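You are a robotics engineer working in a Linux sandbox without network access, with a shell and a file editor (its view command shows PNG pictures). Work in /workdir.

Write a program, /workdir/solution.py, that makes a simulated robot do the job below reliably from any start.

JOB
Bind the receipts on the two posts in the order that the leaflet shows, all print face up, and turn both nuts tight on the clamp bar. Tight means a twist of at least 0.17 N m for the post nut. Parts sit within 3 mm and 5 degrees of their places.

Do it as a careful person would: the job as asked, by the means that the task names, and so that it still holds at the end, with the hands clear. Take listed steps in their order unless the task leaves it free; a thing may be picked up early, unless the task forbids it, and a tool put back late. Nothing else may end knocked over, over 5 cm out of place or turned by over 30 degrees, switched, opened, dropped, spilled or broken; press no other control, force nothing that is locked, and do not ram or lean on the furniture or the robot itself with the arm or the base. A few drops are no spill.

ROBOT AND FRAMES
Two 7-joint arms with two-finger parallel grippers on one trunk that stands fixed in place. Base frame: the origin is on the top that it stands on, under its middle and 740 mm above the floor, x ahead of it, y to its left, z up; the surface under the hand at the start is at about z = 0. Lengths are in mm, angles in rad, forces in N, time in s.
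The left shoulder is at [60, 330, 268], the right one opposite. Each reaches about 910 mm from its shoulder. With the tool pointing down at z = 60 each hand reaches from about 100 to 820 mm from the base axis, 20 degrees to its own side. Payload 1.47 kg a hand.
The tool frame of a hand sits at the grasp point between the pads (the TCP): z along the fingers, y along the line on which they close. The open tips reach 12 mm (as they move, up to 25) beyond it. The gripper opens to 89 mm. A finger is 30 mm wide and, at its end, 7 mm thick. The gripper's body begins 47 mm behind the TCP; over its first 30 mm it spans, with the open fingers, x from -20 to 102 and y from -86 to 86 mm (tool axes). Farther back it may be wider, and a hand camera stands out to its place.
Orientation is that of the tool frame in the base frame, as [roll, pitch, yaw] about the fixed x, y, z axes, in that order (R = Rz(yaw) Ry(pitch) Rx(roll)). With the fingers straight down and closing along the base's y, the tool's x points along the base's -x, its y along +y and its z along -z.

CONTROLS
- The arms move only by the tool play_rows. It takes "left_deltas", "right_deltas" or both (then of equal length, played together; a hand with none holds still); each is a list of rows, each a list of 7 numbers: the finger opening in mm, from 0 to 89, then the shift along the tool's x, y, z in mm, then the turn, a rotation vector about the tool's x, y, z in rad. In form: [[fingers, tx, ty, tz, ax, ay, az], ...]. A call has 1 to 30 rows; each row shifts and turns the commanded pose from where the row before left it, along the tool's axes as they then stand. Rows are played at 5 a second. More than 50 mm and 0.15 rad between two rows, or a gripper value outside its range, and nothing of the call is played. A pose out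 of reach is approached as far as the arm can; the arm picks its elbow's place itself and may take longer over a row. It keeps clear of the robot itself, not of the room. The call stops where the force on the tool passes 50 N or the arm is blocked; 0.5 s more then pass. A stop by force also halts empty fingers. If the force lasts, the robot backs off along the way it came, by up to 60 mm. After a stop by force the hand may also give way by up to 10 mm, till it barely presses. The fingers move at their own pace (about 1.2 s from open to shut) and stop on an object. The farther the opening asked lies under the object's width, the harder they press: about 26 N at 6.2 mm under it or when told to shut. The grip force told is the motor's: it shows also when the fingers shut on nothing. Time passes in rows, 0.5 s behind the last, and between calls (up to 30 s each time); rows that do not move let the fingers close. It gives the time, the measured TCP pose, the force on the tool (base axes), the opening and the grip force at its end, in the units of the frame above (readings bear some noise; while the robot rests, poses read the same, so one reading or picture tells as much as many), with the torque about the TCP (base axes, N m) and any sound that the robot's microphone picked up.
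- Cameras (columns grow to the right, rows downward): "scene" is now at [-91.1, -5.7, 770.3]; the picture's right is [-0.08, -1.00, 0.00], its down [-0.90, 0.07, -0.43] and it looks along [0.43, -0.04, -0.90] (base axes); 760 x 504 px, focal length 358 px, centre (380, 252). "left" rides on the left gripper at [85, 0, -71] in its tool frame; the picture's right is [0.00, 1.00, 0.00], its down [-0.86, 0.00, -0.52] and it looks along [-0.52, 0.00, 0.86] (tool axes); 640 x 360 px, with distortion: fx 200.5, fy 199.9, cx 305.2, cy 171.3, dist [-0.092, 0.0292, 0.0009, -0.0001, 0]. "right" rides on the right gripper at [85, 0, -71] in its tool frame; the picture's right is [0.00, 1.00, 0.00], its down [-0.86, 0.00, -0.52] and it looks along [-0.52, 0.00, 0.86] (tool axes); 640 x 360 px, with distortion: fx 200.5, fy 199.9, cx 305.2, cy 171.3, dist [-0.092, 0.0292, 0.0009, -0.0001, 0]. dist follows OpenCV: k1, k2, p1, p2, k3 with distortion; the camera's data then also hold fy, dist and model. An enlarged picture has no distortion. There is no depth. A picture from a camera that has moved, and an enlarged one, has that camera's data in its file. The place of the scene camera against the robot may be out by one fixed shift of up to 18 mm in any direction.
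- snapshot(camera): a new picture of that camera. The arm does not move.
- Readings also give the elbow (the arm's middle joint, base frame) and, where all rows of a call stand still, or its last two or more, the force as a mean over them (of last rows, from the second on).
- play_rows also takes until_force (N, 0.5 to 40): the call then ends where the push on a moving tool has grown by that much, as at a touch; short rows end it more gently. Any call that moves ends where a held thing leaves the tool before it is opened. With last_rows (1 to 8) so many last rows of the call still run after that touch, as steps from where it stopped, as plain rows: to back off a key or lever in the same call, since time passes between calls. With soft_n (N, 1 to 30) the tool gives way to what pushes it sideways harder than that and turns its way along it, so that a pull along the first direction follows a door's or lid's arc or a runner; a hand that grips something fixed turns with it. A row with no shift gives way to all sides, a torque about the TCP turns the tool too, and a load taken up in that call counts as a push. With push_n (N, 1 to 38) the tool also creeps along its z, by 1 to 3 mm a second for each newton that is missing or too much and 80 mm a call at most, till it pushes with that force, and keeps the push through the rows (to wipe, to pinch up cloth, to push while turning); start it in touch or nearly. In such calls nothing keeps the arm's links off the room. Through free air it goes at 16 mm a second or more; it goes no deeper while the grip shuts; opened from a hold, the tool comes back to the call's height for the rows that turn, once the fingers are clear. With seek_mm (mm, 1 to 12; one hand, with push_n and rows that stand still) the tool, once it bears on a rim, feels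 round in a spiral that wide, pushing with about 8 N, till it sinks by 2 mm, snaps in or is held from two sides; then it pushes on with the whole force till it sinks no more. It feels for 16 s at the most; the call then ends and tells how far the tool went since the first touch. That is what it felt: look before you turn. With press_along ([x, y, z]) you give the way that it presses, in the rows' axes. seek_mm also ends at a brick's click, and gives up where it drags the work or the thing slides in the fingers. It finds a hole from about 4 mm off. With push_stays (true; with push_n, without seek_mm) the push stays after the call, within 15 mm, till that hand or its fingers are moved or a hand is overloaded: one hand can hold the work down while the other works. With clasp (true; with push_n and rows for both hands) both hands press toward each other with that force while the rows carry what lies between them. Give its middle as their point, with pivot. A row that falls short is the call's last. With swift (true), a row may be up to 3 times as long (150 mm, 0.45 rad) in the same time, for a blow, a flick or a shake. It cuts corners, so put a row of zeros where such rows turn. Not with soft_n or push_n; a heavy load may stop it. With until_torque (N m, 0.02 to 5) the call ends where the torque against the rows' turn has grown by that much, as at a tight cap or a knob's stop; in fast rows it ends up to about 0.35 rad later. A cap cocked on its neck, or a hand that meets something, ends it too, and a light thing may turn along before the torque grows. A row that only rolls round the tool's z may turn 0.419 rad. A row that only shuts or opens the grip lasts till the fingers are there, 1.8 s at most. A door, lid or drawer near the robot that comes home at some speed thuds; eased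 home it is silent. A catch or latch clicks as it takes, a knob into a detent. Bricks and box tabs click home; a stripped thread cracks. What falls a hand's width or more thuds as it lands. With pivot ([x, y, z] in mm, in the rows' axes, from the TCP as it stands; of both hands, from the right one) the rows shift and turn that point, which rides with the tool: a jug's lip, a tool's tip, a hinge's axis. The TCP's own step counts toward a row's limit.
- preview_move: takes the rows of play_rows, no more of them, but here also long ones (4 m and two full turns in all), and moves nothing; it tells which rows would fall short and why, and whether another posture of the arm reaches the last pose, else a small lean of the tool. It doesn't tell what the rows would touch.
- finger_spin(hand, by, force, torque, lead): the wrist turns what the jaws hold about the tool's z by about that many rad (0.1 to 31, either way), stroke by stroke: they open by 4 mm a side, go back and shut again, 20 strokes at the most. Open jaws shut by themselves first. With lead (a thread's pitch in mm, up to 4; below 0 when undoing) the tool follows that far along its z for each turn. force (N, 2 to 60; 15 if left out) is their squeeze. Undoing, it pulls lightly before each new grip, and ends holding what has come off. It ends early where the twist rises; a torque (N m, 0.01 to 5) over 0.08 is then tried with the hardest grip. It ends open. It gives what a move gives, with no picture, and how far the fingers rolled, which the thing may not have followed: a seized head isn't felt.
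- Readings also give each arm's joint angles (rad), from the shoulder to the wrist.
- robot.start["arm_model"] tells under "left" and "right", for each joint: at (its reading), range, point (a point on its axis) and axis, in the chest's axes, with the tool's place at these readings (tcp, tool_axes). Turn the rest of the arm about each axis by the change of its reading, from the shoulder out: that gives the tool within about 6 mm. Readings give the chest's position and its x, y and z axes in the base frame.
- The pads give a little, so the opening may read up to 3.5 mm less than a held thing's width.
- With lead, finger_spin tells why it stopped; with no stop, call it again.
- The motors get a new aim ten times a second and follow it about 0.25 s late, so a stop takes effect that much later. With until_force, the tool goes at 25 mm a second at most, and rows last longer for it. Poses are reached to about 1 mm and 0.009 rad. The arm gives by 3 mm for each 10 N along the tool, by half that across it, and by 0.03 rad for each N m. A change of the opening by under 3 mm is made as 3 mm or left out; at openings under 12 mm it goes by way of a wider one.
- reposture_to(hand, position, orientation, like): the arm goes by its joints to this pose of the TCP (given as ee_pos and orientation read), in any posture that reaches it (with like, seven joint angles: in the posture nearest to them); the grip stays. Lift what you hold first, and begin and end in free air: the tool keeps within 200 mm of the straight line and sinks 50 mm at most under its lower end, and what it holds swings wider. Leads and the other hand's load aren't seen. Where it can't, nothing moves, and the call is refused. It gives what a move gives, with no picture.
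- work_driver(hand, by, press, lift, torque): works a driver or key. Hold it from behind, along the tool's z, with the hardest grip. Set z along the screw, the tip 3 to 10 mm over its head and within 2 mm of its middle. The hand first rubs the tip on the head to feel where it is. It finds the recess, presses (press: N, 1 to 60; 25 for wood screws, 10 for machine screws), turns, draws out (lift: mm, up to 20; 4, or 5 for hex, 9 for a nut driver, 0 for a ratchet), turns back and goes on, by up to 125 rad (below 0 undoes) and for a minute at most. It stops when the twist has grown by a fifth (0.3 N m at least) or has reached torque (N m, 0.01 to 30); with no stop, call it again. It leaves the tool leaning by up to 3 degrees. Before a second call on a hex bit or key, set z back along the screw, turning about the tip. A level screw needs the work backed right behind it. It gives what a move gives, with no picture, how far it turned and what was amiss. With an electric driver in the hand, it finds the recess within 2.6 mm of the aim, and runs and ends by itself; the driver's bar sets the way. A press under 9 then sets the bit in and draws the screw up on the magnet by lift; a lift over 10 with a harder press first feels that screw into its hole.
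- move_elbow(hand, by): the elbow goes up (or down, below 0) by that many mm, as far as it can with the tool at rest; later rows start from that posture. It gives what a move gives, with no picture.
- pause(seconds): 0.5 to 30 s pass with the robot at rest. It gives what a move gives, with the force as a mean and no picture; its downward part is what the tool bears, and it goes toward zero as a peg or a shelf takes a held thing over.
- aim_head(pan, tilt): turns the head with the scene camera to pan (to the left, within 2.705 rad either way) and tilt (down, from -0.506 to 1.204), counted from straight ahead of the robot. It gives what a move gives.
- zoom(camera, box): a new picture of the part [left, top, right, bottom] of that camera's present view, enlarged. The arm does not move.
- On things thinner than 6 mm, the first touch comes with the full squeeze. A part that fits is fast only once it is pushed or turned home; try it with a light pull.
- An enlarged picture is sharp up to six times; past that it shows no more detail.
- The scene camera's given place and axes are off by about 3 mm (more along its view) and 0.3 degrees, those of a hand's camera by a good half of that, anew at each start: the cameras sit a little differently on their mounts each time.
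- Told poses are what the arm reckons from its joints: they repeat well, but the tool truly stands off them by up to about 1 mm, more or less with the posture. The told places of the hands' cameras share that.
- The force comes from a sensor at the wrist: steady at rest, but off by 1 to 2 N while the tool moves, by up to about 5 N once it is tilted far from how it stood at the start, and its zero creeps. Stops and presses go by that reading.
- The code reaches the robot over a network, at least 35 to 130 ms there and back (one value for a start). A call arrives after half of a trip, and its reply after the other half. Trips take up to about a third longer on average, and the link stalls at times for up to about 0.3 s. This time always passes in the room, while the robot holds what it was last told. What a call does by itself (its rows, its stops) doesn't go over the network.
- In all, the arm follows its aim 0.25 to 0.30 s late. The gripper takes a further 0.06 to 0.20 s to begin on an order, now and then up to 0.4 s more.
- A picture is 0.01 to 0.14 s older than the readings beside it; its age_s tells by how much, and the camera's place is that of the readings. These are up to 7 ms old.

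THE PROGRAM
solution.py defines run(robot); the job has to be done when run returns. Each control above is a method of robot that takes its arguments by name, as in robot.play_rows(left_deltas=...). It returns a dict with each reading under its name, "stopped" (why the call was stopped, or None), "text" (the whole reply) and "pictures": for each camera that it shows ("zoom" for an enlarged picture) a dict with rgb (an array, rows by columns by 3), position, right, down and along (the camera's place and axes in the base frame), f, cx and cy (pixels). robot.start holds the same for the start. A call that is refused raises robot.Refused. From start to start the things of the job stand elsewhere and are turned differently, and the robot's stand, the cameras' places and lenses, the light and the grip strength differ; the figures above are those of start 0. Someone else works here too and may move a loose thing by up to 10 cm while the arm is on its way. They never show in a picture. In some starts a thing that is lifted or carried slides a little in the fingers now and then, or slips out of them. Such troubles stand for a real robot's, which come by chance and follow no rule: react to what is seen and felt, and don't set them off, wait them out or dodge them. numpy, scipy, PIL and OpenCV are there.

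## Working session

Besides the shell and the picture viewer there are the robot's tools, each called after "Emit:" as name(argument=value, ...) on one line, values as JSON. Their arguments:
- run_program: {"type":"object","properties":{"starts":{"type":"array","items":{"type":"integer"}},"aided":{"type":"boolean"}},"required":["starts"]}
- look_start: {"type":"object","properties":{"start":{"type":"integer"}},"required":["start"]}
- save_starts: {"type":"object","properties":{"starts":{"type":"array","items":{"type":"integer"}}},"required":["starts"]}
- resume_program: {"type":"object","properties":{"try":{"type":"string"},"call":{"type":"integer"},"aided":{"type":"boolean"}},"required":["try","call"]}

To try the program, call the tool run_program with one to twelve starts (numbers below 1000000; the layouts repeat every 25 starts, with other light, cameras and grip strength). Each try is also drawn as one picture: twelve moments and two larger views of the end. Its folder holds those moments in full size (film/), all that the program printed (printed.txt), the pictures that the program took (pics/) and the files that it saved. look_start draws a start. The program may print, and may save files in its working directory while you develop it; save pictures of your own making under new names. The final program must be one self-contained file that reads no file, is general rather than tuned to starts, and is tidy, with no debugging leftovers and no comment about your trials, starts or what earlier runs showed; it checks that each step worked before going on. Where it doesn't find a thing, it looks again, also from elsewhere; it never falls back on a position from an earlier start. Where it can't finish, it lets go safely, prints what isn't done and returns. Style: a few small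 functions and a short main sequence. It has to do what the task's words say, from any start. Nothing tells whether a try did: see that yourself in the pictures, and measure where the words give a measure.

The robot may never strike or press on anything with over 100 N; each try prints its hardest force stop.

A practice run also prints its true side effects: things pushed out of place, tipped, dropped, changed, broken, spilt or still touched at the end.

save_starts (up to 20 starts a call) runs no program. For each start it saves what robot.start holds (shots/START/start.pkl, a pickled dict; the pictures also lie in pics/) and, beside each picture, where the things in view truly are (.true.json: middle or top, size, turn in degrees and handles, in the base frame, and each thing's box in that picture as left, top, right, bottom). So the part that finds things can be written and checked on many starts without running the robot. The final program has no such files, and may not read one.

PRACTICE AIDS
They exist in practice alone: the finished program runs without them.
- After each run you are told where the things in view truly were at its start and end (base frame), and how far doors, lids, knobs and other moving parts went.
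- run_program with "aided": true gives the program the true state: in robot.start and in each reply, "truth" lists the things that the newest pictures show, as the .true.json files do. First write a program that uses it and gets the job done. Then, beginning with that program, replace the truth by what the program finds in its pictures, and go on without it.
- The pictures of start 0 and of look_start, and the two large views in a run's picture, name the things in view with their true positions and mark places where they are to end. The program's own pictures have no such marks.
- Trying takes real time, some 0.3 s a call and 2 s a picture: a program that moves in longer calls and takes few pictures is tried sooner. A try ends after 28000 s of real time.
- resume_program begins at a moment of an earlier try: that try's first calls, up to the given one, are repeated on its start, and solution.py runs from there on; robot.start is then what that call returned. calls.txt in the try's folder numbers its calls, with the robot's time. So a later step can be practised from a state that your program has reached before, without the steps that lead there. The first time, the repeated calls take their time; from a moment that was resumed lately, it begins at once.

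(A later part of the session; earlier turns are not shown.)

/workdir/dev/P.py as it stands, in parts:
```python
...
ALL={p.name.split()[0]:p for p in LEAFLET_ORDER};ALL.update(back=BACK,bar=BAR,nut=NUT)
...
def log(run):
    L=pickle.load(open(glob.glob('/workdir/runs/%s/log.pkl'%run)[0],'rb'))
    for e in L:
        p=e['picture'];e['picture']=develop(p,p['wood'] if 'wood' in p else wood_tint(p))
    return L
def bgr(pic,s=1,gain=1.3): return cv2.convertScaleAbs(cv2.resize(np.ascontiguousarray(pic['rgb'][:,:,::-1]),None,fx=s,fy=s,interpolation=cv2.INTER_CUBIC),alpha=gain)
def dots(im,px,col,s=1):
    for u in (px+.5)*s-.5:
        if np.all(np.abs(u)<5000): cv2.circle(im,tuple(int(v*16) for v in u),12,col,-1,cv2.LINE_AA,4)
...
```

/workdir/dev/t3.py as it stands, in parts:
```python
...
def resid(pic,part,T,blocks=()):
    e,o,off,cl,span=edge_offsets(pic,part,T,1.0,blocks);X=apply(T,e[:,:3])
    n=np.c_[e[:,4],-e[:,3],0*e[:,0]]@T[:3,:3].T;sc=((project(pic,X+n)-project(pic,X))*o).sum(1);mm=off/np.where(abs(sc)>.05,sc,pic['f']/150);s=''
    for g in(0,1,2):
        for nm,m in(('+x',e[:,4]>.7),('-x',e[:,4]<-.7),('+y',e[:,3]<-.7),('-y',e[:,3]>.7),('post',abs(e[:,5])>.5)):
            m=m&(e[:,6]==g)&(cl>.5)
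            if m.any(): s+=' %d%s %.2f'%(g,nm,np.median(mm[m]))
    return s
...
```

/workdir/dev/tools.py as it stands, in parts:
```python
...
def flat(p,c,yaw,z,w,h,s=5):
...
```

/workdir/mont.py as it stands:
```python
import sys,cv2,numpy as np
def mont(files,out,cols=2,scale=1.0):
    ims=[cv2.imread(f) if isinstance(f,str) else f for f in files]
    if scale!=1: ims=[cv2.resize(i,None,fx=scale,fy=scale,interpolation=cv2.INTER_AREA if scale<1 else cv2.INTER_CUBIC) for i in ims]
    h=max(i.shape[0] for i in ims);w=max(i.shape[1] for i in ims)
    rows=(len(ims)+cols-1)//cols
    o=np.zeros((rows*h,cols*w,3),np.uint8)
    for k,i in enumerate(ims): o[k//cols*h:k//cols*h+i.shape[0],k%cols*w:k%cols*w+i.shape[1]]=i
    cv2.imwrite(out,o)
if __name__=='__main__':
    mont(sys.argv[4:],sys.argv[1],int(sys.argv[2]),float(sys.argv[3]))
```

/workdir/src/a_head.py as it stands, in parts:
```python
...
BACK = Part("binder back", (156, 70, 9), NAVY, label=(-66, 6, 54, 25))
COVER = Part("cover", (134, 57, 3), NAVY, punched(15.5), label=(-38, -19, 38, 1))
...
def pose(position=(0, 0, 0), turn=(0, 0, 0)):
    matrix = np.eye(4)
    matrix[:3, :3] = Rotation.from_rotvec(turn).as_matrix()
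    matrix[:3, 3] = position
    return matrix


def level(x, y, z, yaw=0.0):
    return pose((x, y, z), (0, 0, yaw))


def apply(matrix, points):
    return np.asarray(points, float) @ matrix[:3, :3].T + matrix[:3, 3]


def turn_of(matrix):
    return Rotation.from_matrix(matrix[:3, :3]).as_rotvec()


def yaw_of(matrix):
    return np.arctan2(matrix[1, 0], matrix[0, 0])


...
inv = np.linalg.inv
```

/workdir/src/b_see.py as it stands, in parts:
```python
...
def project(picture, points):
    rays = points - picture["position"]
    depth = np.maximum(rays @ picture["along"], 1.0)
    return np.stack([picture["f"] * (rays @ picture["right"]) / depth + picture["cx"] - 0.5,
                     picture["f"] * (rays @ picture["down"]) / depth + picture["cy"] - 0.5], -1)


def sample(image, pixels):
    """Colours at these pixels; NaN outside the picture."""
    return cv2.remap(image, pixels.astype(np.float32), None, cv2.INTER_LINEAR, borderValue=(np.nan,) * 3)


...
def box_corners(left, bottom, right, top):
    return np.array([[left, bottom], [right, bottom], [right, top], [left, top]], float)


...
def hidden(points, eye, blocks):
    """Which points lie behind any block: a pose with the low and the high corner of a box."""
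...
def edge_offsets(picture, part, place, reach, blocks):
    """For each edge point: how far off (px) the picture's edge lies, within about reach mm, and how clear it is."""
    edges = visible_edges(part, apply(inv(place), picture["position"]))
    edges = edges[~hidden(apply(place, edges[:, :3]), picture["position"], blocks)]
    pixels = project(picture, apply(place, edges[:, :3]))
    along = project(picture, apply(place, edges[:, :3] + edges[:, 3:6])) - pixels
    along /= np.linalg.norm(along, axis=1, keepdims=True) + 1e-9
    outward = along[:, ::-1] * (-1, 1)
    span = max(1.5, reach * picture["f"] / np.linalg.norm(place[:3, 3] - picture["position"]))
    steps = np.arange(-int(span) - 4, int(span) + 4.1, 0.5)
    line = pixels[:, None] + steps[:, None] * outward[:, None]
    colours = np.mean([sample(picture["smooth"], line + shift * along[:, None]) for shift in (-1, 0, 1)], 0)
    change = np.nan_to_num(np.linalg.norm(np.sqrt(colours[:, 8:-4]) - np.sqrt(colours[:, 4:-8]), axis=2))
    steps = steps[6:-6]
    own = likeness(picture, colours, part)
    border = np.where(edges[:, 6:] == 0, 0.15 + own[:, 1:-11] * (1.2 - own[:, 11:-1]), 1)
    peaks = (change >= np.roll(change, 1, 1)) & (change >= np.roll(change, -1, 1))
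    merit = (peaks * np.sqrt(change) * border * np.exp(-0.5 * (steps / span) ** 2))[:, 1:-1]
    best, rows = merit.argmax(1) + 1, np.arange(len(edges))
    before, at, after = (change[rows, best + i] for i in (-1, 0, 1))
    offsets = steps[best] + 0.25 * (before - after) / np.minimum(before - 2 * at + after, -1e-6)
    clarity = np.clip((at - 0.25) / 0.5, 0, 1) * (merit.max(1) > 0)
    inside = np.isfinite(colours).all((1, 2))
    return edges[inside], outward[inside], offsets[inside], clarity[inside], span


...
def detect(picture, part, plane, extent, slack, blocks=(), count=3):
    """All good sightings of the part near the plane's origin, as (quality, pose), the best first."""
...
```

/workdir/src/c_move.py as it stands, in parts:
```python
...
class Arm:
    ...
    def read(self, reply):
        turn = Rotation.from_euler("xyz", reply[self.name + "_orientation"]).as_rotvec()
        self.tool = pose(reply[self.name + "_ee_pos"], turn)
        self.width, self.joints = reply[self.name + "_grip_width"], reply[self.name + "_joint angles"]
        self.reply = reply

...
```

View /workdir/view/a.png

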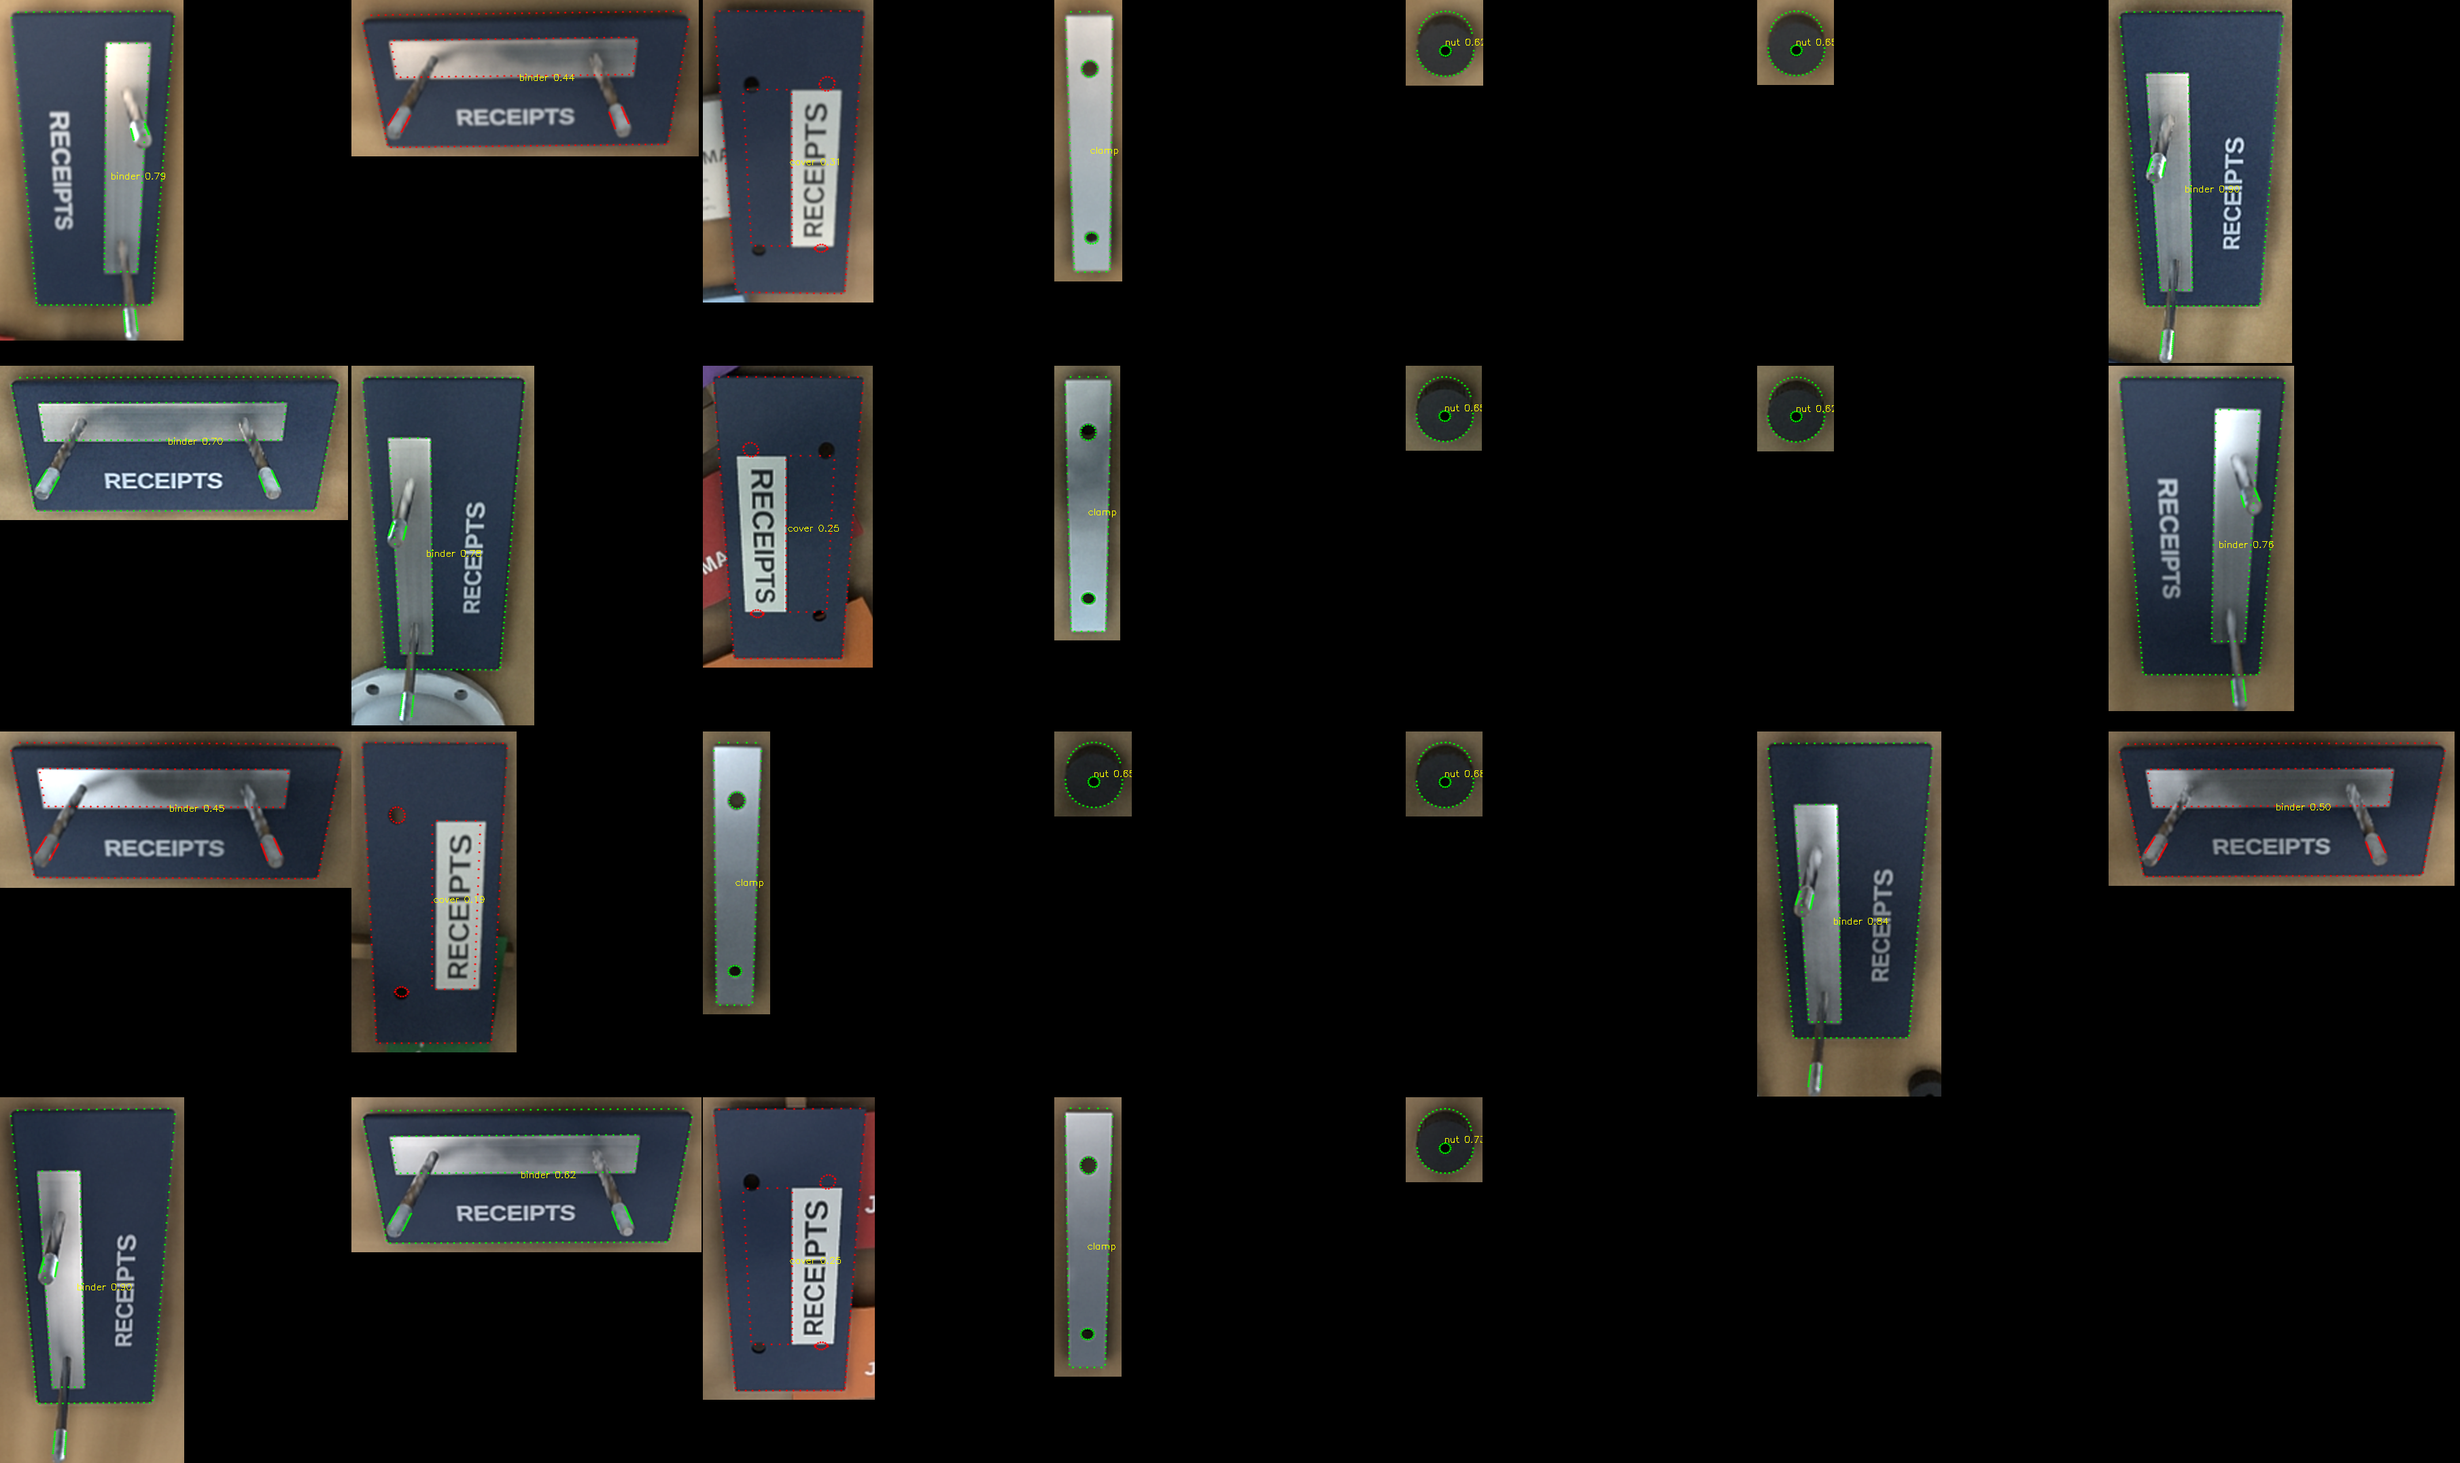

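```bash
cd /workdir && cat > /tmp/f.py <<'E'
import sys;sys.path.insert(0,'/workdir/dev')
from P import *
from t3 import resid
import tools
ims=[]
for s in(1,3,5,12):
  for h in('right','left'):
    E=[]
    for e in log('011_start%d'%s):
        if 'truth' not in e or e['hand']!=h: continue
        t=e['truth'];pic=e['picture']
        if not re.search('wad|div',t['name']): continue
        parts=[p for p in ALL.values() if p.name.split()[-1]==t['name'].split()[-1]]
        z=12 if 'wad' in t['name'] else 13.5
        S=[(q,T,p) for p in parts for q,T in detect(pic,p,level(*t['centre'][:2],z),(15,15),(5,.005),e['blocks'],count=1)]
        if not S: print(s,t['name'],'none');continue
        q,T,p=max(S,key=lambda a:a[0]);c=apply(T,(7*(p.tab is not None),0,0))
        print(s,h,p.name,'q%.2f'%q,'err(tool)',e['tool'][:3,:3].T@(c-[*t['centre'][:2],z]),resid(pic,p,T,e['blocks']))
L=log('011_start12')
for e in L:
    if e['tag']=='binder cover':
        q,T=detect(e['picture'],COVER,level(*e['truth']['centre'][:2],16),(15,15),(5,.1),count=1)[0]
        ims.append(tools.flat(e['picture'],T[:2,3],np.degrees(yaw_of(T))+180,T[2,3],150,70,8))
    if e['tag']=='binder back': ims.append(cv2.resize(bgr(e['picture'])[40:330,160:480],None,fx=2.5,fy=2.5,interpolation=cv2.INTER_CUBIC))
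mont([ims[2]],'view/a.png',1);mont(ims[:2],'view/b.png',2)
E
python /tmp/f.py
```

```text
1 right pink wad q0.20 err(tool) [26.46 45.91  0.01]  0+x -0.37 0+y -0.03 0-y -0.27 1+x 0.84 1-x -0.36 1+y 0.40 1-y 0.29 2+x -0.63 2-y 0.50
1 right red divider q0.92 err(tool) [-1.18 -0.87  0.5 ]  0+x -0.93 0-x -0.01 0+y 0.08 0-y 0.04 1+x -0.03 1-x 0.01 1+y 0.15 1-y 0.16
1 right green divider q0.93 err(tool) [-1.85 -1.11  0.76]  0+x -0.87 0-x -0.18 0+y 0.10 0-y 0.06 1+x -0.08 1-x 0.14 1+y 0.23 1-y 0.15
1 right purple divider q0.97 err(tool) [-1.37 -0.84  0.25]  0+x -0.44 0-x -0.14 0+y 0.12 0-y 0.15 1+x -0.00 1-x 0.12 1+y 0.08 1-y 0.27
1 left yellow wad q0.82 err(tool) [-0.03  0.48  2.6 ]  0+x -0.05 0-x 0.06 0+y -0.01 0-y -0.03 1+x 0.18 1-x 0.11 1+y 0.11 1-y 0.20 2+x 0.15 2-x -0.11 2+y -0.26 2-y -0.34
1 left pink wad q0.87 err(tool) [0.96 1.15 2.13]  0+x -0.04 0-x -0.15 0+y 0.03 0-y 0.04 1+x 0.11 1-x 0.12 1+y 0.08 1-y 0.19 2+x -0.27 2-x 0.17 2+y -0.23 2-y 0.36
1 left blue wad q0.87 err(tool) [0.36 0.77 1.74]  0+x -0.31 0-x -0.07 0+y 0.04 0-y 0.03 1+x 0.22 1-x 0.08 1+y 0.17 1-y 0.16 2+x -0.22 2-x 0.03 2+y -0.25 2-y 0.35
3 right red divider q0.60 err(tool) [-0.56 -1.13  3.84]  0+x -0.77 0-x -0.04 0+y 0.00 0-y -0.01 1+x -0.57 1-x 0.76 1+y 0.47 1-y 0.33
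3 right green divider q0.98 err(tool) [-1.25 -1.9   4.07]  0+x -0.02 0-x -0.90 0+y 0.00 0-y -0.00 1+x 0.00 1-x 0.05 1+y 0.27 1-y 0.12
3 right purple divider q0.99 err(tool) [-0.62 -1.12  3.41]  0+x -0.01 0-x -0.82 0+y 0.05 0-y 0.06 1+x -0.01 1-x -0.01 1+y 0.13 1-y 0.21
3 left white wad q0.75 err(tool) [-1.07  1.05  2.85]  0+x -0.04 0-x -0.12 0+y 0.04 0-y 0.03 1+x 0.35 1-x 0.28 1+y 0.17 1-y 0.37 2+x -0.50 2-x 0.00 2+y -0.27 2-y -0.67
3 left yellow wad q0.86 err(tool) [-0.56  1.41  3.08]  0-x -0.16 0+y 0.03 0-y 0.02 1+x 0.33 1-x 0.14 1+y 0.16 1-y 0.23 2+x -0.25 2-x 0.15 2+y -0.18 2-y 0.40
3 left pink wad q0.88 err(tool) [-0.41  1.5   2.98]  0+x 0.01 0-x -0.36 0+y 0.05 0-y 0.03 1+x 0.32 1-x 0.20 1+y 0.19 1-y 0.30 2+x -0.30 2-x 0.08 2+y -0.20 2-y 0.38
3 left blue wad q0.79 err(tool) [-1.56 -0.32  2.91]  0+x -0.07 0-x -0.21 0+y 0.04 0-y 0.02 1+x 0.51 1-x 0.24 1+y 0.33 1-y 0.49 2+x 0.05 2-x -0.04 2+y -0.20 2-y 0.39
5 right red divider q1.00 err(tool) [ 1.15  0.01 -0.57]  0+x -0.53 0-x -0.10 0+y 0.04 0-y 0.02 1+x -0.02 1-x -0.34 1+y -0.10 1-y 0.02
5 right yellow wad q0.79 err(tool) [ 1.36  0.19 -0.42]  0+x 0.01 0-x -0.04 0+y 0.04 0-y -0.00 1+x 0.36 1-x 0.34 1+y 0.38 1-y 0.34 2+x -0.23 2-x 0.30 2+y -0.21 2-y 0.02
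5 right green divider q0.58 err(tool) [ 1.14 -0.85  0.42]  0+x -0.09 0-x 0.09 0+y -0.01 0-y -0.00 1+x 0.43 1-x -0.15 1+y 0.38 1-y 0.22
5 right pink wad q0.75 err(tool) [ 1.66 -0.73 -0.67]  0+x -0.23 0-x 0.02 0+y 0.06 0-y 0.01 1+x 0.43 1-x 0.36 1+y 0.30 1-y 0.44 2+x 0.13 2-x -0.13 2+y -0.08 2-y -0.60
5 right orange divider q1.00 err(tool) [ 0.   -0.85 -0.47]  0+x -0.02 0-x -0.25 0+y 0.03 0-y 0.05 1+x -0.02 1-x 0.30 1+y 0.21 1-y 0.07
5 right blue wad q0.82 err(tool) [ 1.54  0.   -1.28]  0+x -0.09 0-x -0.26 0+y 0.07 0-y 0.04 1+x 0.46 1-x 0.43 1+y 0.33 1-y 0.39 2+x -0.03 2-x 0.04 2+y -0.05 2-y 0.50
5 right purple divider q1.00 err(tool) [ 1.14 -0.07 -1.42]  0+x -0.62 0-x -0.16 0+y 0.07 0-y 0.12 1+x -0.25 1-x -0.01 1+y 0.01 1-y 0.04
5 left white wad q0.68 err(tool) [ 0.23 -1.34  1.55]  0+x 0.04 0-x -0.05 0+y 0.03 0-y 0.01 1+x 0.25 1-x 0.35 1+y 0.21 1-y 0.34 2+x -0.53 2-x 0.13 2+y -0.22 2-y -0.64
12 right white wad q0.79 err(tool) [-1.42  0.34 -1.57]  0+x -0.23 0-x -0.04 0+y 0.11 0-y 0.05 1+x 0.18 1-x 0.15 1+y 0.15 1-y 0.29 2+x -0.02 2-x -0.25 2+y -0.09 2-y -0.71
12 right orange divider q0.13 err(tool) [ 0.69 54.24 -0.64]  0+x 0.01 0-x 0.34 0+y -0.49 0-y 0.19 1+x -0.13 1-x -0.05 1+y 0.07 1-y 0.28
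12 right yellow wad q0.82 err(tool) [-2.05  1.08 -1.6 ]  0+x -0.01 0-x -0.07 0+y 0.04 0-y 0.03 1+x 0.34 1-x 0.08 1+y 0.27 1-y 0.19 2+x -0.18 2-x 0.15 2+y -0.27 2-y 0.46
12 right green divider q1.00 err(tool) [-3.76  2.08 -0.9 ]  0+x -0.03 0-x -0.17 0+y 0.05 0-y 0.03 1+x -0.08 1-x 0.14 1+y 0.15 1-y 0.07
12 right pink wad q0.79 err(tool) [-1.47 -0.16 -1.28]  0+x 0.06 0-x -0.09 0+y 0.04 0-y 0.01 1+x 0.23 1-x 0.11 1+y 0.26 1-y 0.16 2+x -0.09 2-x 0.12 2+y -0.27 2-y 0.35
12 right orange divider q0.56 err(tool) [-3.3   2.21 -1.11]  0+x -0.03 0-x -0.14 0+y 0.02 0-y 0.02 1+x 0.01 1-x -0.11 1+y 0.09 1-y 0.00
12 right blue wad q0.96 err(tool) [-1.81  1.11 -1.88]  0+x -0.09 0-x -0.10 0+y 0.13 0-y 0.02 1+x 0.09 1-x 0.34 1+y 0.17 1-y 0.19 2+x 0.05 2-x 0.05 2+y -0.16 2-y 0.48
12 right purple divider q1.00 err(tool) [-3.11  1.64 -1.63]  0+x -0.05 0-x -0.22 0+y 0.07 0-y 0.07 1+x 0.01 1-x 0.02 1+y 0.21 1-y 0.22
```

View /workdir/view/a.png

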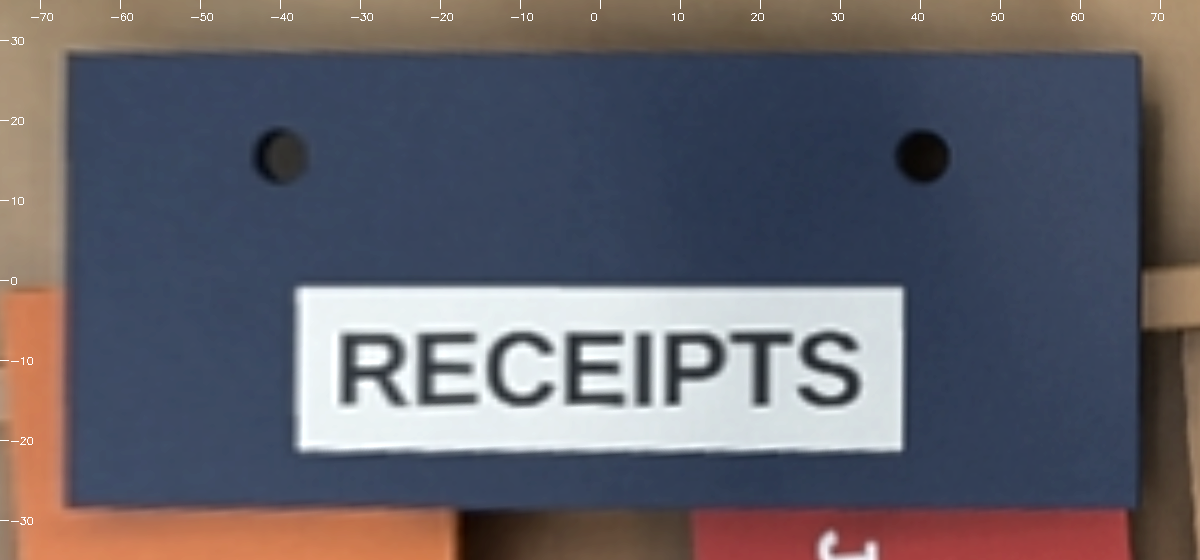

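View /workdir/view/b.png

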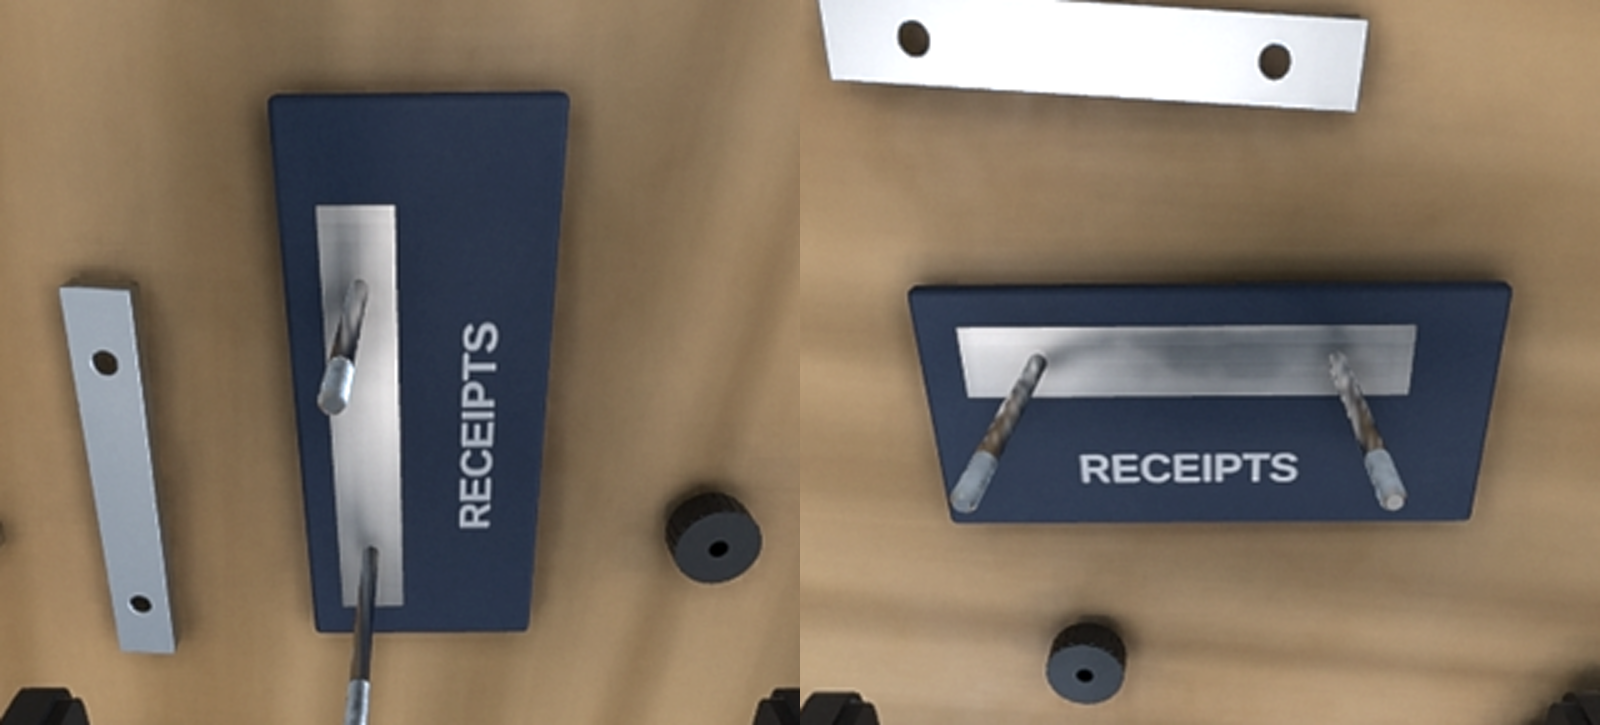

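```bash
cd /workdir && cat > /tmp/f.py <<'E'
import sys;sys.path.insert(0,'/workdir/dev')
import P
from P import *
from t3 import resid
import t3
src=open('src/b_see.py').read()
for ex in(.5,1,1.6,2.2):
  exec(src.replace('np.sqrt(colours[:, 8:-4]) - np.sqrt(colours[:, 4:-8])','(10*.5/%f)*((colours[:, 8:-4]/100)**%f - (colours[:, 4:-8]/100)**%f)'%(ex,ex,ex)),P.__dict__)
  print('exp',ex)
  for s in(1,3,5,12):
   for h in('right','left'):
    E={}
    for e in log('011_start%d'%s):
        if 'truth' not in e or e['hand']!=h: continue
        t=e['truth'];pic=e['picture']
        parts=[p for p in ALL.values() if p.name.split()[-1]==t['name'].split()[-1]]
        k=t['name'].split()[-1]
        if k=='cover':continue
        z={'wad':12,'divider':13.5,'back':9,'bar':9,'nut':16}[k]
        S=[(q,T,p) for p in parts for q,T in P.detect(pic,p,level(*t['centre'][:2],z),(15,15),(5,.005),e['blocks'],count=1)]
        if not S: continue
        q,T,p=max(S,key=lambda a:a[0])
        if q<.4:continue
        ed,o,off,cl,span=P.edge_offsets(pic,p,T,1.0,e['blocks']);m=(ed[:,6]==1)&(cl>.5)
        E.setdefault(k,[]).append((z-T[2,3],np.median(off[m])))
    if E:print('  ',s,h,{k:np.mean(v,0).round(2).tolist() for k,v in E.items()})
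E
python /tmp/f.py
```

```text
exp 0.5
   1 right {'back': [3.24, -0.18], 'divider': [0.49, 0.14], 'bar': [-0.23, 0.22], 'nut': [2.6, 0.36]}
   1 left {'back': [4.21, -0.26], 'wad': [2.15, 0.23]}
   3 right {'back': [5.8, -0.11], 'divider': [3.78, 0.04], 'bar': [5.15, 0.16], 'nut': [3.35, -0.03]}
   3 left {'wad': [2.95, 0.43]}
   5 right {'back': [1.71, -0.4], 'divider': [-0.52, 0.1], 'wad': [-0.79, 0.61], 'bar': [-0.74, 0.34], 'nut': [1.42, 0.02]}
   5 left {'back': [4.06, -0.18], 'wad': [1.55, 0.49]}
   12 right {'back': [0.35, -0.3], 'wad': [-1.58, 0.33], 'divider': [-1.21, 0.1], 'bar': [-1.42, 0.15], 'nut': [0.94, -0.19]}
exp 1
   1 right {'back': [2.87, -0.13], 'divider': [0.94, -0.07], 'bar': [1.08, 0.12], 'nut': [1.71, -0.1]}
   1 left {'back': [3.93, -0.16], 'wad': [2.47, -0.02]}
   3 right {'back': [5.38, -0.12], 'divider': [4.29, -0.07], 'bar': [5.22, -0.18], 'nut': [1.01, -0.37]}
   3 left {'wad': [3.44, 0.1]}
   5 right {'back': [1.38, -0.24], 'divider': [-0.26, -0.17], 'wad': [-0.43, 0.22], 'bar': [-0.18, 0.01], 'nut': [1.38, -0.46]}
   5 left {'back': [3.7, -0.14], 'wad': [2.1, 0.2]}
   12 right {'back': [0.04, -0.19], 'wad': [-1.3, 0.03], 'divider': [-0.94, -0.16], 'bar': [-1.29, -0.05], 'nut': [1.65, -0.51]}
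exp 1.6
   1 right {'back': [2.4, -0.1], 'divider': [1.52, -0.29], 'bar': [1.79, -0.07], 'nut': [2.87, -0.57]}
   1 left {'back': [3.64, -0.08], 'wad': [2.89, -0.25]}
   3 right {'back': [4.83, -0.09], 'divider': [4.74, -0.3], 'bar': [5.98, -0.49], 'nut': [-0.59, -0.63]}
   3 left {'wad': [3.88, -0.17]}
   5 right {'back': [0.98, -0.09], 'divider': [0.11, -0.4], 'wad': [0.0, -0.12], 'bar': [1.14, -0.09]}
   5 left {'back': [3.27, -0.08], 'wad': [2.57, -0.13]}
   12 right {'back': [-0.28, -0.1], 'wad': [-0.89, -0.24], 'divider': [-0.56, -0.43], 'bar': [-0.81, -0.33]}
exp 2.2
   1 right {'back': [2.02, -0.06], 'divider': [1.97, -0.49], 'bar': [3.03, -0.34]}
   1 left {'back': [3.44, -0.03], 'wad': [3.69, -0.37]}
   3 right {'back': [4.46, -0.07], 'divider': [5.08, -0.52], 'bar': [7.12, -0.64]}
   3 left {'wad': [4.44, -0.37]}
   5 right {'back': [0.64, -0.05], 'divider': [0.71, -0.73], 'wad': [0.79, -0.32], 'bar': [3.33, -0.25]}
   5 left {'back': [2.93, -0.01], 'wad': [3.3, -0.31]}
   12 right {'back': [-0.56, -0.04], 'wad': [-0.27, -0.4], 'divider': [-0.19, -0.63], 'bar': [0.53, -0.32]}
```

```bash
cd /workdir && cat > dev/bundle.py <<'E'
from P import *
from scipy.optimize import least_squares
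def sil(e,eye,r):
    o=np.cross(e[:,3:6],eye-e[:,:3]);e=e.copy();e[:,:3]+=r*o/np.linalg.norm(o,axis=1,keepdims=True);return e
def seg(a,b,n):
    a,b=np.array(a,float),np.array(b,float);t=(b-a)/np.linalg.norm(b-a);return np.array([[*(a+(b-a)*(i+.5)/n),*t] for i in range(n)])
def rect(x0,y0,x1,y1,zt,zb,eye,n=(24,10),trim=0):
    c=box_corners(x0,y0,x1,y1);E=[]
    for i in range(4):
        a,b=c[i],c[(i+1)%4];t=(b-a)/np.linalg.norm(b-a);z=zb if (eye[:2]-a)@(t[1],-t[0])>0 else zt
        E.append(seg((*(a+trim*t),z),(*(b-trim*t),z),n[i%2]))
    return np.vstack(E)
def measure(pic,X,Tn,reach):
    px=project(pic,X);al=project(pic,X+Tn)-px;al/=np.linalg.norm(al,axis=1,keepdims=True);o=al[:,::-1]*(-1,1)
    st=np.arange(-reach-1.5,reach+1.6,.25);line=px[:,None]+st[:,None]*o[:,None]
    c=np.mean([sample(pic['smooth'],line+s*al[:,None]) for s in(-1,0,1)],0)
    ch=np.nan_to_num(np.linalg.norm(c[:,8:]-c[:,:-8],axis=2));st=st[4:-4]
    b=ch[:,1:-1].argmax(1)+1;r=np.arange(len(X));p,q,n=(ch[r,b+i] for i in(-1,0,1))
    off=st[b]+.125*(p-n)/np.minimum(p-2*q+n,-1e-6);w=np.clip((q-5)/15,0,1)*(q>=p)*(q>=n)
    return px+np.clip(off,-9,9)[:,None]*o,o,w
def bundle(obs,model,p0,fixed=(),reaches=(4,3,2,2),sig=(20,20,.4,.003,.003,.2),psig=5):
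    """obs: list of [pic,T,blocks]"""
    keys=[k for k in p0 if k not in fixed];x=np.r_[[p0[k] for k in keys],np.zeros(6*len(obs))];x0=x.copy()
    def unpack(x): return dict(p0,**dict(zip(keys,x))),[o[1]@pose(d[:3],d[3:]) for o,d in zip(obs,x[len(keys):].reshape(-1,6))]
    def pts(p,T,o):
        e=model(p,apply(inv(o[1]),o[0]['position']));return apply(T,e[:,:3]),e[:,3:6]@T[:3,:3].T
    for reach in reaches:
        p,Ts=unpack(x);M=[]
        for o,T in zip(obs,Ts):
            X,Tn=pts(p,T,o);u,n,w=measure(o[0],X,Tn,reach);M.append((u,n,w*~hidden(X,o[0]['position'],o[2])))
        def f(x):
            p,Ts=unpack(x)
            return np.concatenate([w*((project(o[0],pts(p,T,o)[0])-u)*n).sum(1)/.3/2 for o,T,(u,n,w) in zip(obs,Ts,M)]+[(x-x0)[:len(keys)]/psig,(x[len(keys):].reshape(-1,6)/sig).ravel()])
        s=least_squares(f,x,loss='soft_l1',max_nfev=8);x=s.x
    p,Ts=unpack(x);sd=np.sqrt(np.diag(np.linalg.inv(s.jac.T@s.jac)))
    print({k:'%.2f+-%.2f'%(p[k],d) for k,d in zip(keys,sd)},'cost',round(s.cost),'of',len(s.fun))
    return p,Ts
E
sed -i 's/change = np.nan_to_num(np.linalg.norm(np.sqrt(colours\[:, 8:-4\]) - np.sqrt(colours\[:, 4:-8\]), axis=2))/change = np.nan_to_num(np.linalg.norm(colours[:, 8:-4] - colours[:, 4:-8], axis=2)) \/ 18/' src/b_see.py
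cat > /tmp/f.py <<'E'
import sys;sys.path.insert(0,'/workdir/dev')
from bundle import *
dz={(1,'right'):.95,(1,'left'):2.47,(3,'right'):4.3,(3,'left'):3.44,(5,'right'):-.35,(5,'left'):2.1,(12,'right'):-1.12}
obs={'back':[],'nut':[]}
for s in(1,3,5,12):
    for e in log('011_start%d'%s):
        k=e['tag'].split()[-1]
        if k not in obs: continue
        t=e['truth'];pic=e['picture'];pic['position']=pic['position']+(0,0,dz[s,e['hand']]);z=8 if k=='back' else 16
        q,T=detect(pic,ALL[k],level(*t['centre'][:2],z),(15,15),(.5,.003),e['blocks'],count=1)[0]
        obs[k].append([pic,level(*T[:2,3],0,yaw_of(T) if k=='back' else yaw_of(e['tool'])),e['blocks']])
def back(p,eye):
    r=p['r'];E=[sil(rect(-p['L']/2+r,-p['W']/2+r,p['L']/2-r,p['W']/2-r,p['t']-r,r,eye,trim=2),eye,r),rect(p['x0'],p['y0'],p['x1'],p['y1'],p['sz'],p['sz'],eye,(16,4),1)]
    for x in(p['pa'],p['pb']):
        E+=[sil(seg((x,p['py'],a),(x,p['py'],b),8),eye,p['pr']) for a,b in((72,84),(84,72))]
    return np.vstack(E)
p0=dict(r=1.5,L=156,W=70,t=8,x0=-66,x1=54,y0=6,y1=25,sz=8.5,pa=-46,pb=34,py=15.5,pr=2.5)
p,Ts=bundle(obs['back'],back,p0,('L','W'))
p,Ts=bundle(obs['back'],back,p0,())
def nut(p,eye):
    r=p['r'];R=p['R']-r;a=np.arange(32)*np.pi/16;e=np.c_[R*np.cos(a),R*np.sin(a),0*a,-np.sin(a),np.cos(a),0*a]
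    e[:,2]=np.where((eye[:2]-e[:,:2])[:,0]*np.cos(a)+(eye[:2]-e[:,:2])[:,1]*np.sin(a)>0,r,16-r);a=a[::2]
    return np.vstack([sil(e,eye,r),np.c_[p['h']*np.cos(a),p['h']*np.sin(a),0*a+p['hz'],-np.sin(a),np.cos(a),0*a]])
bundle(obs['nut'],nut,dict(r=.5,R=12.5,h=2.5,hz=16),sig=(20,20,.3,.003,.003,.001))
E
python /tmp/f.py
```

```text
{'r': '3.78+-0.50', 't': '10.45+-0.49', 'x0': '-66.15+-0.09', 'x1': '54.08+-0.08', 'y0': '5.80+-0.05', 'y1': '25.20+-0.05', 'sz': '9.35+-0.24', 'pa': '-45.97+-0.18', 'pb': '33.91+-0.17', 'py': '15.73+-0.14', 'pr': '2.51+-0.02'} cost 224 of 1617
{'r': '1.95+-1.50', 'L': '157.46+-0.64', 'W': '70.68+-0.24', 't': '7.10+-1.94', 'x0': '-66.75+-0.32', 'x1': '54.57+-0.26', 'y0': '5.85+-0.05', 'y1': '25.43+-0.12', 'sz': '7.46+-0.97', 'pa': '-46.37+-0.27', 'pb': '34.21+-0.23', 'py': '15.84+-0.16', 'pr': '2.54+-0.02'} cost 214 of 1619
{'r': '3.48+-0.29', 'R': '12.89+-0.07', 'h': '2.68+-0.04', 'hz': '14.21+-0.16'} cost 14 of 382
```

```bash
cd /workdir && cat > /tmp/f.py <<'E'
import sys;sys.path.insert(0,'/workdir/dev')
from bundle import *
dz={(1,'right'):.95,(1,'left'):2.47,(3,'right'):4.3,(3,'left'):3.44,(5,'right'):-.35,(5,'left'):2.1,(12,'right'):-1.12}
def back(p,eye):
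    r=p['r'];E=[sil(rect(-p['L']/2+r,-p['W']/2+r,p['L']/2-r,p['W']/2-r,p['t']-r,r,eye,trim=2),eye,r),rect(p['x0'],p['y0'],p['x1'],p['y1'],p['sz'],p['sz'],eye,(16,4),1)]
    for x in(p['pa'],p['pb']):
        E+=[sil(seg((x,p['py'],a),(x,p['py'],b),8),eye,p['pr']) for a,b in((72,84),(84,72))]
    return np.vstack(E)
def fing(p,eye):
    E=[]
    for s in(-1,1):
        h=44.4
        E+=[seg((p['ax'],s*h,8),(p['ax'],s*h,-20),12),seg((-12,s*h,p['bz']),(8,s*h,p['bz']),10),seg((p['cx'],s*(h+3),12.2),(p['cx'],s*(h+5.5),12.2),4),seg((15,s*(h+p['dy']),9),(15,s*(h+p['dy']),-4),8)]
    return np.vstack(E)
M=pose((85,0,-71),np.array([-425.6,-425.6,1529])/1000)
def ctool(p):
    C=np.eye(4);C[:3]=np.c_[p['right'],p['down'],p['along'],p['position']];return C@inv(M)
O=[];D=[]
for s in(1,3,5,12):
  L=log('011_start%d'%s)
  for h in('right','left'):
    B=[e for e in L if e['tag']=='binder back' and e['hand']==h]
    if len(B)<2: continue
    obs=[]
    for e in B:
        pic=dict(e['picture'],position=e['picture']['position']+(0,0,dz[s,h]))
        q,T=detect(pic,BACK,level(*e['truth']['centre'][:2],8),(15,15),(.5,.003),e['blocks'],count=1)[0];obs.append([pic,level(*T[:2,3],0,yaw_of(T)),e['blocks']])
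    p0=dict(r=2.5,L=156,W=70,t=9,x0=-66.1,x1=54.1,y0=5.8,y1=25.2,sz=9,pa=-46,pb=34,py=15.5,pr=2.5)
    _,Ts=bundle(obs,back,p0,list(p0)[1:],sig=(20,20,.2,.002,.002,.2))
    d=np.linalg.solve((B[0]['tool']-B[1]['tool'])[:2,:2],(Ts[1]-Ts[0])[:2,3]);d=np.r_[d,-dz[s,h]];print(s,h,'shift',d)
    for e in L:
        if e['tag']=='fingers' and e['hand']==h: O.append([e['picture'],ctool(e['picture'])@pose(-d),[]]);D.append((s,h,e['width']))
p,Ts=bundle(O,fing,dict(ax=-14.7,bz=12.2,cx=14.5,dy=6.5),reaches=(12,6,3,2),sig=(1,1,1,.002,.002,.003))
ims=[]
for o,T,d in zip(O,Ts,D):
    print(d,(inv(o[1])@T)[:3,3],turn_of(inv(o[1])@T)*1000);im=bgr(o[0],1.2,2);dots(im,project(o[0],apply(T,fing(p,0)[:,:3])),(0,255,0),1.2);ims.append(im)
mont(ims[:4],'view/a.png',2)
E
python /tmp/f.py
```

```text
{'r': '2.82+-0.25'} cost 33 of 293
1 right shift [ 2.12  0.11 -0.95]
{'r': '2.09+-0.23'} cost 28 of 293
1 left shift [-0.75 -0.54 -2.47]
{'r': '2.45+-0.23'} cost 42 of 293
5 right shift [-1.14  0.8   0.35]
{'r': '2.20+-0.23'} cost 36 of 293
5 left shift [-0.11  0.74 -2.1 ]
{'r': '2.17+-0.25'} cost 64 of 293
12 right shift [ 2.26 -1.39  1.12]
{'ax': '-14.34+-0.31', 'bz': '10.15+-0.35', 'cx': '13.32+-0.43', 'dy': '7.74+-0.23'} cost 28 of 744
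(1, 'right', 88.8) [0.21 0.1  0.56] [ 0.86 -1.1  -1.4 ]
(1, 'right', 88.8) [0.16 0.11 0.65] [ 0.93 -0.41 -1.34]
(1, 'left', 88.8) [-0.07 -0.18 -0.37] [-0.35  0.44  2.67]
(1, 'left', 88.8) [-0.06 -0.17 -0.38] [-0.68  0.39  2.54]
(5, 'right', 88.8) [-0.16  0.41  0.06] [-0.15 -0.31  0.5 ]
(5, 'right', 88.8) [-0.2   0.38  0.16] [-0.31 -0.13  0.1 ]
(5, 'left', 88.8) [ 0.1   0.26 -0.96] [ 1.74 -0.05 -1.94]
(5, 'left', 88.8) [ 0.06  0.28 -0.91] [ 1.46  0.33 -1.96]
(12, 'right', 88.8) [ 0.15 -0.5   0.  ] [-1.8   0.01  1.12]
(12, 'right', 88.8) [ 0.11 -0.52  0.06] [-1.9   0.15  0.85]
```

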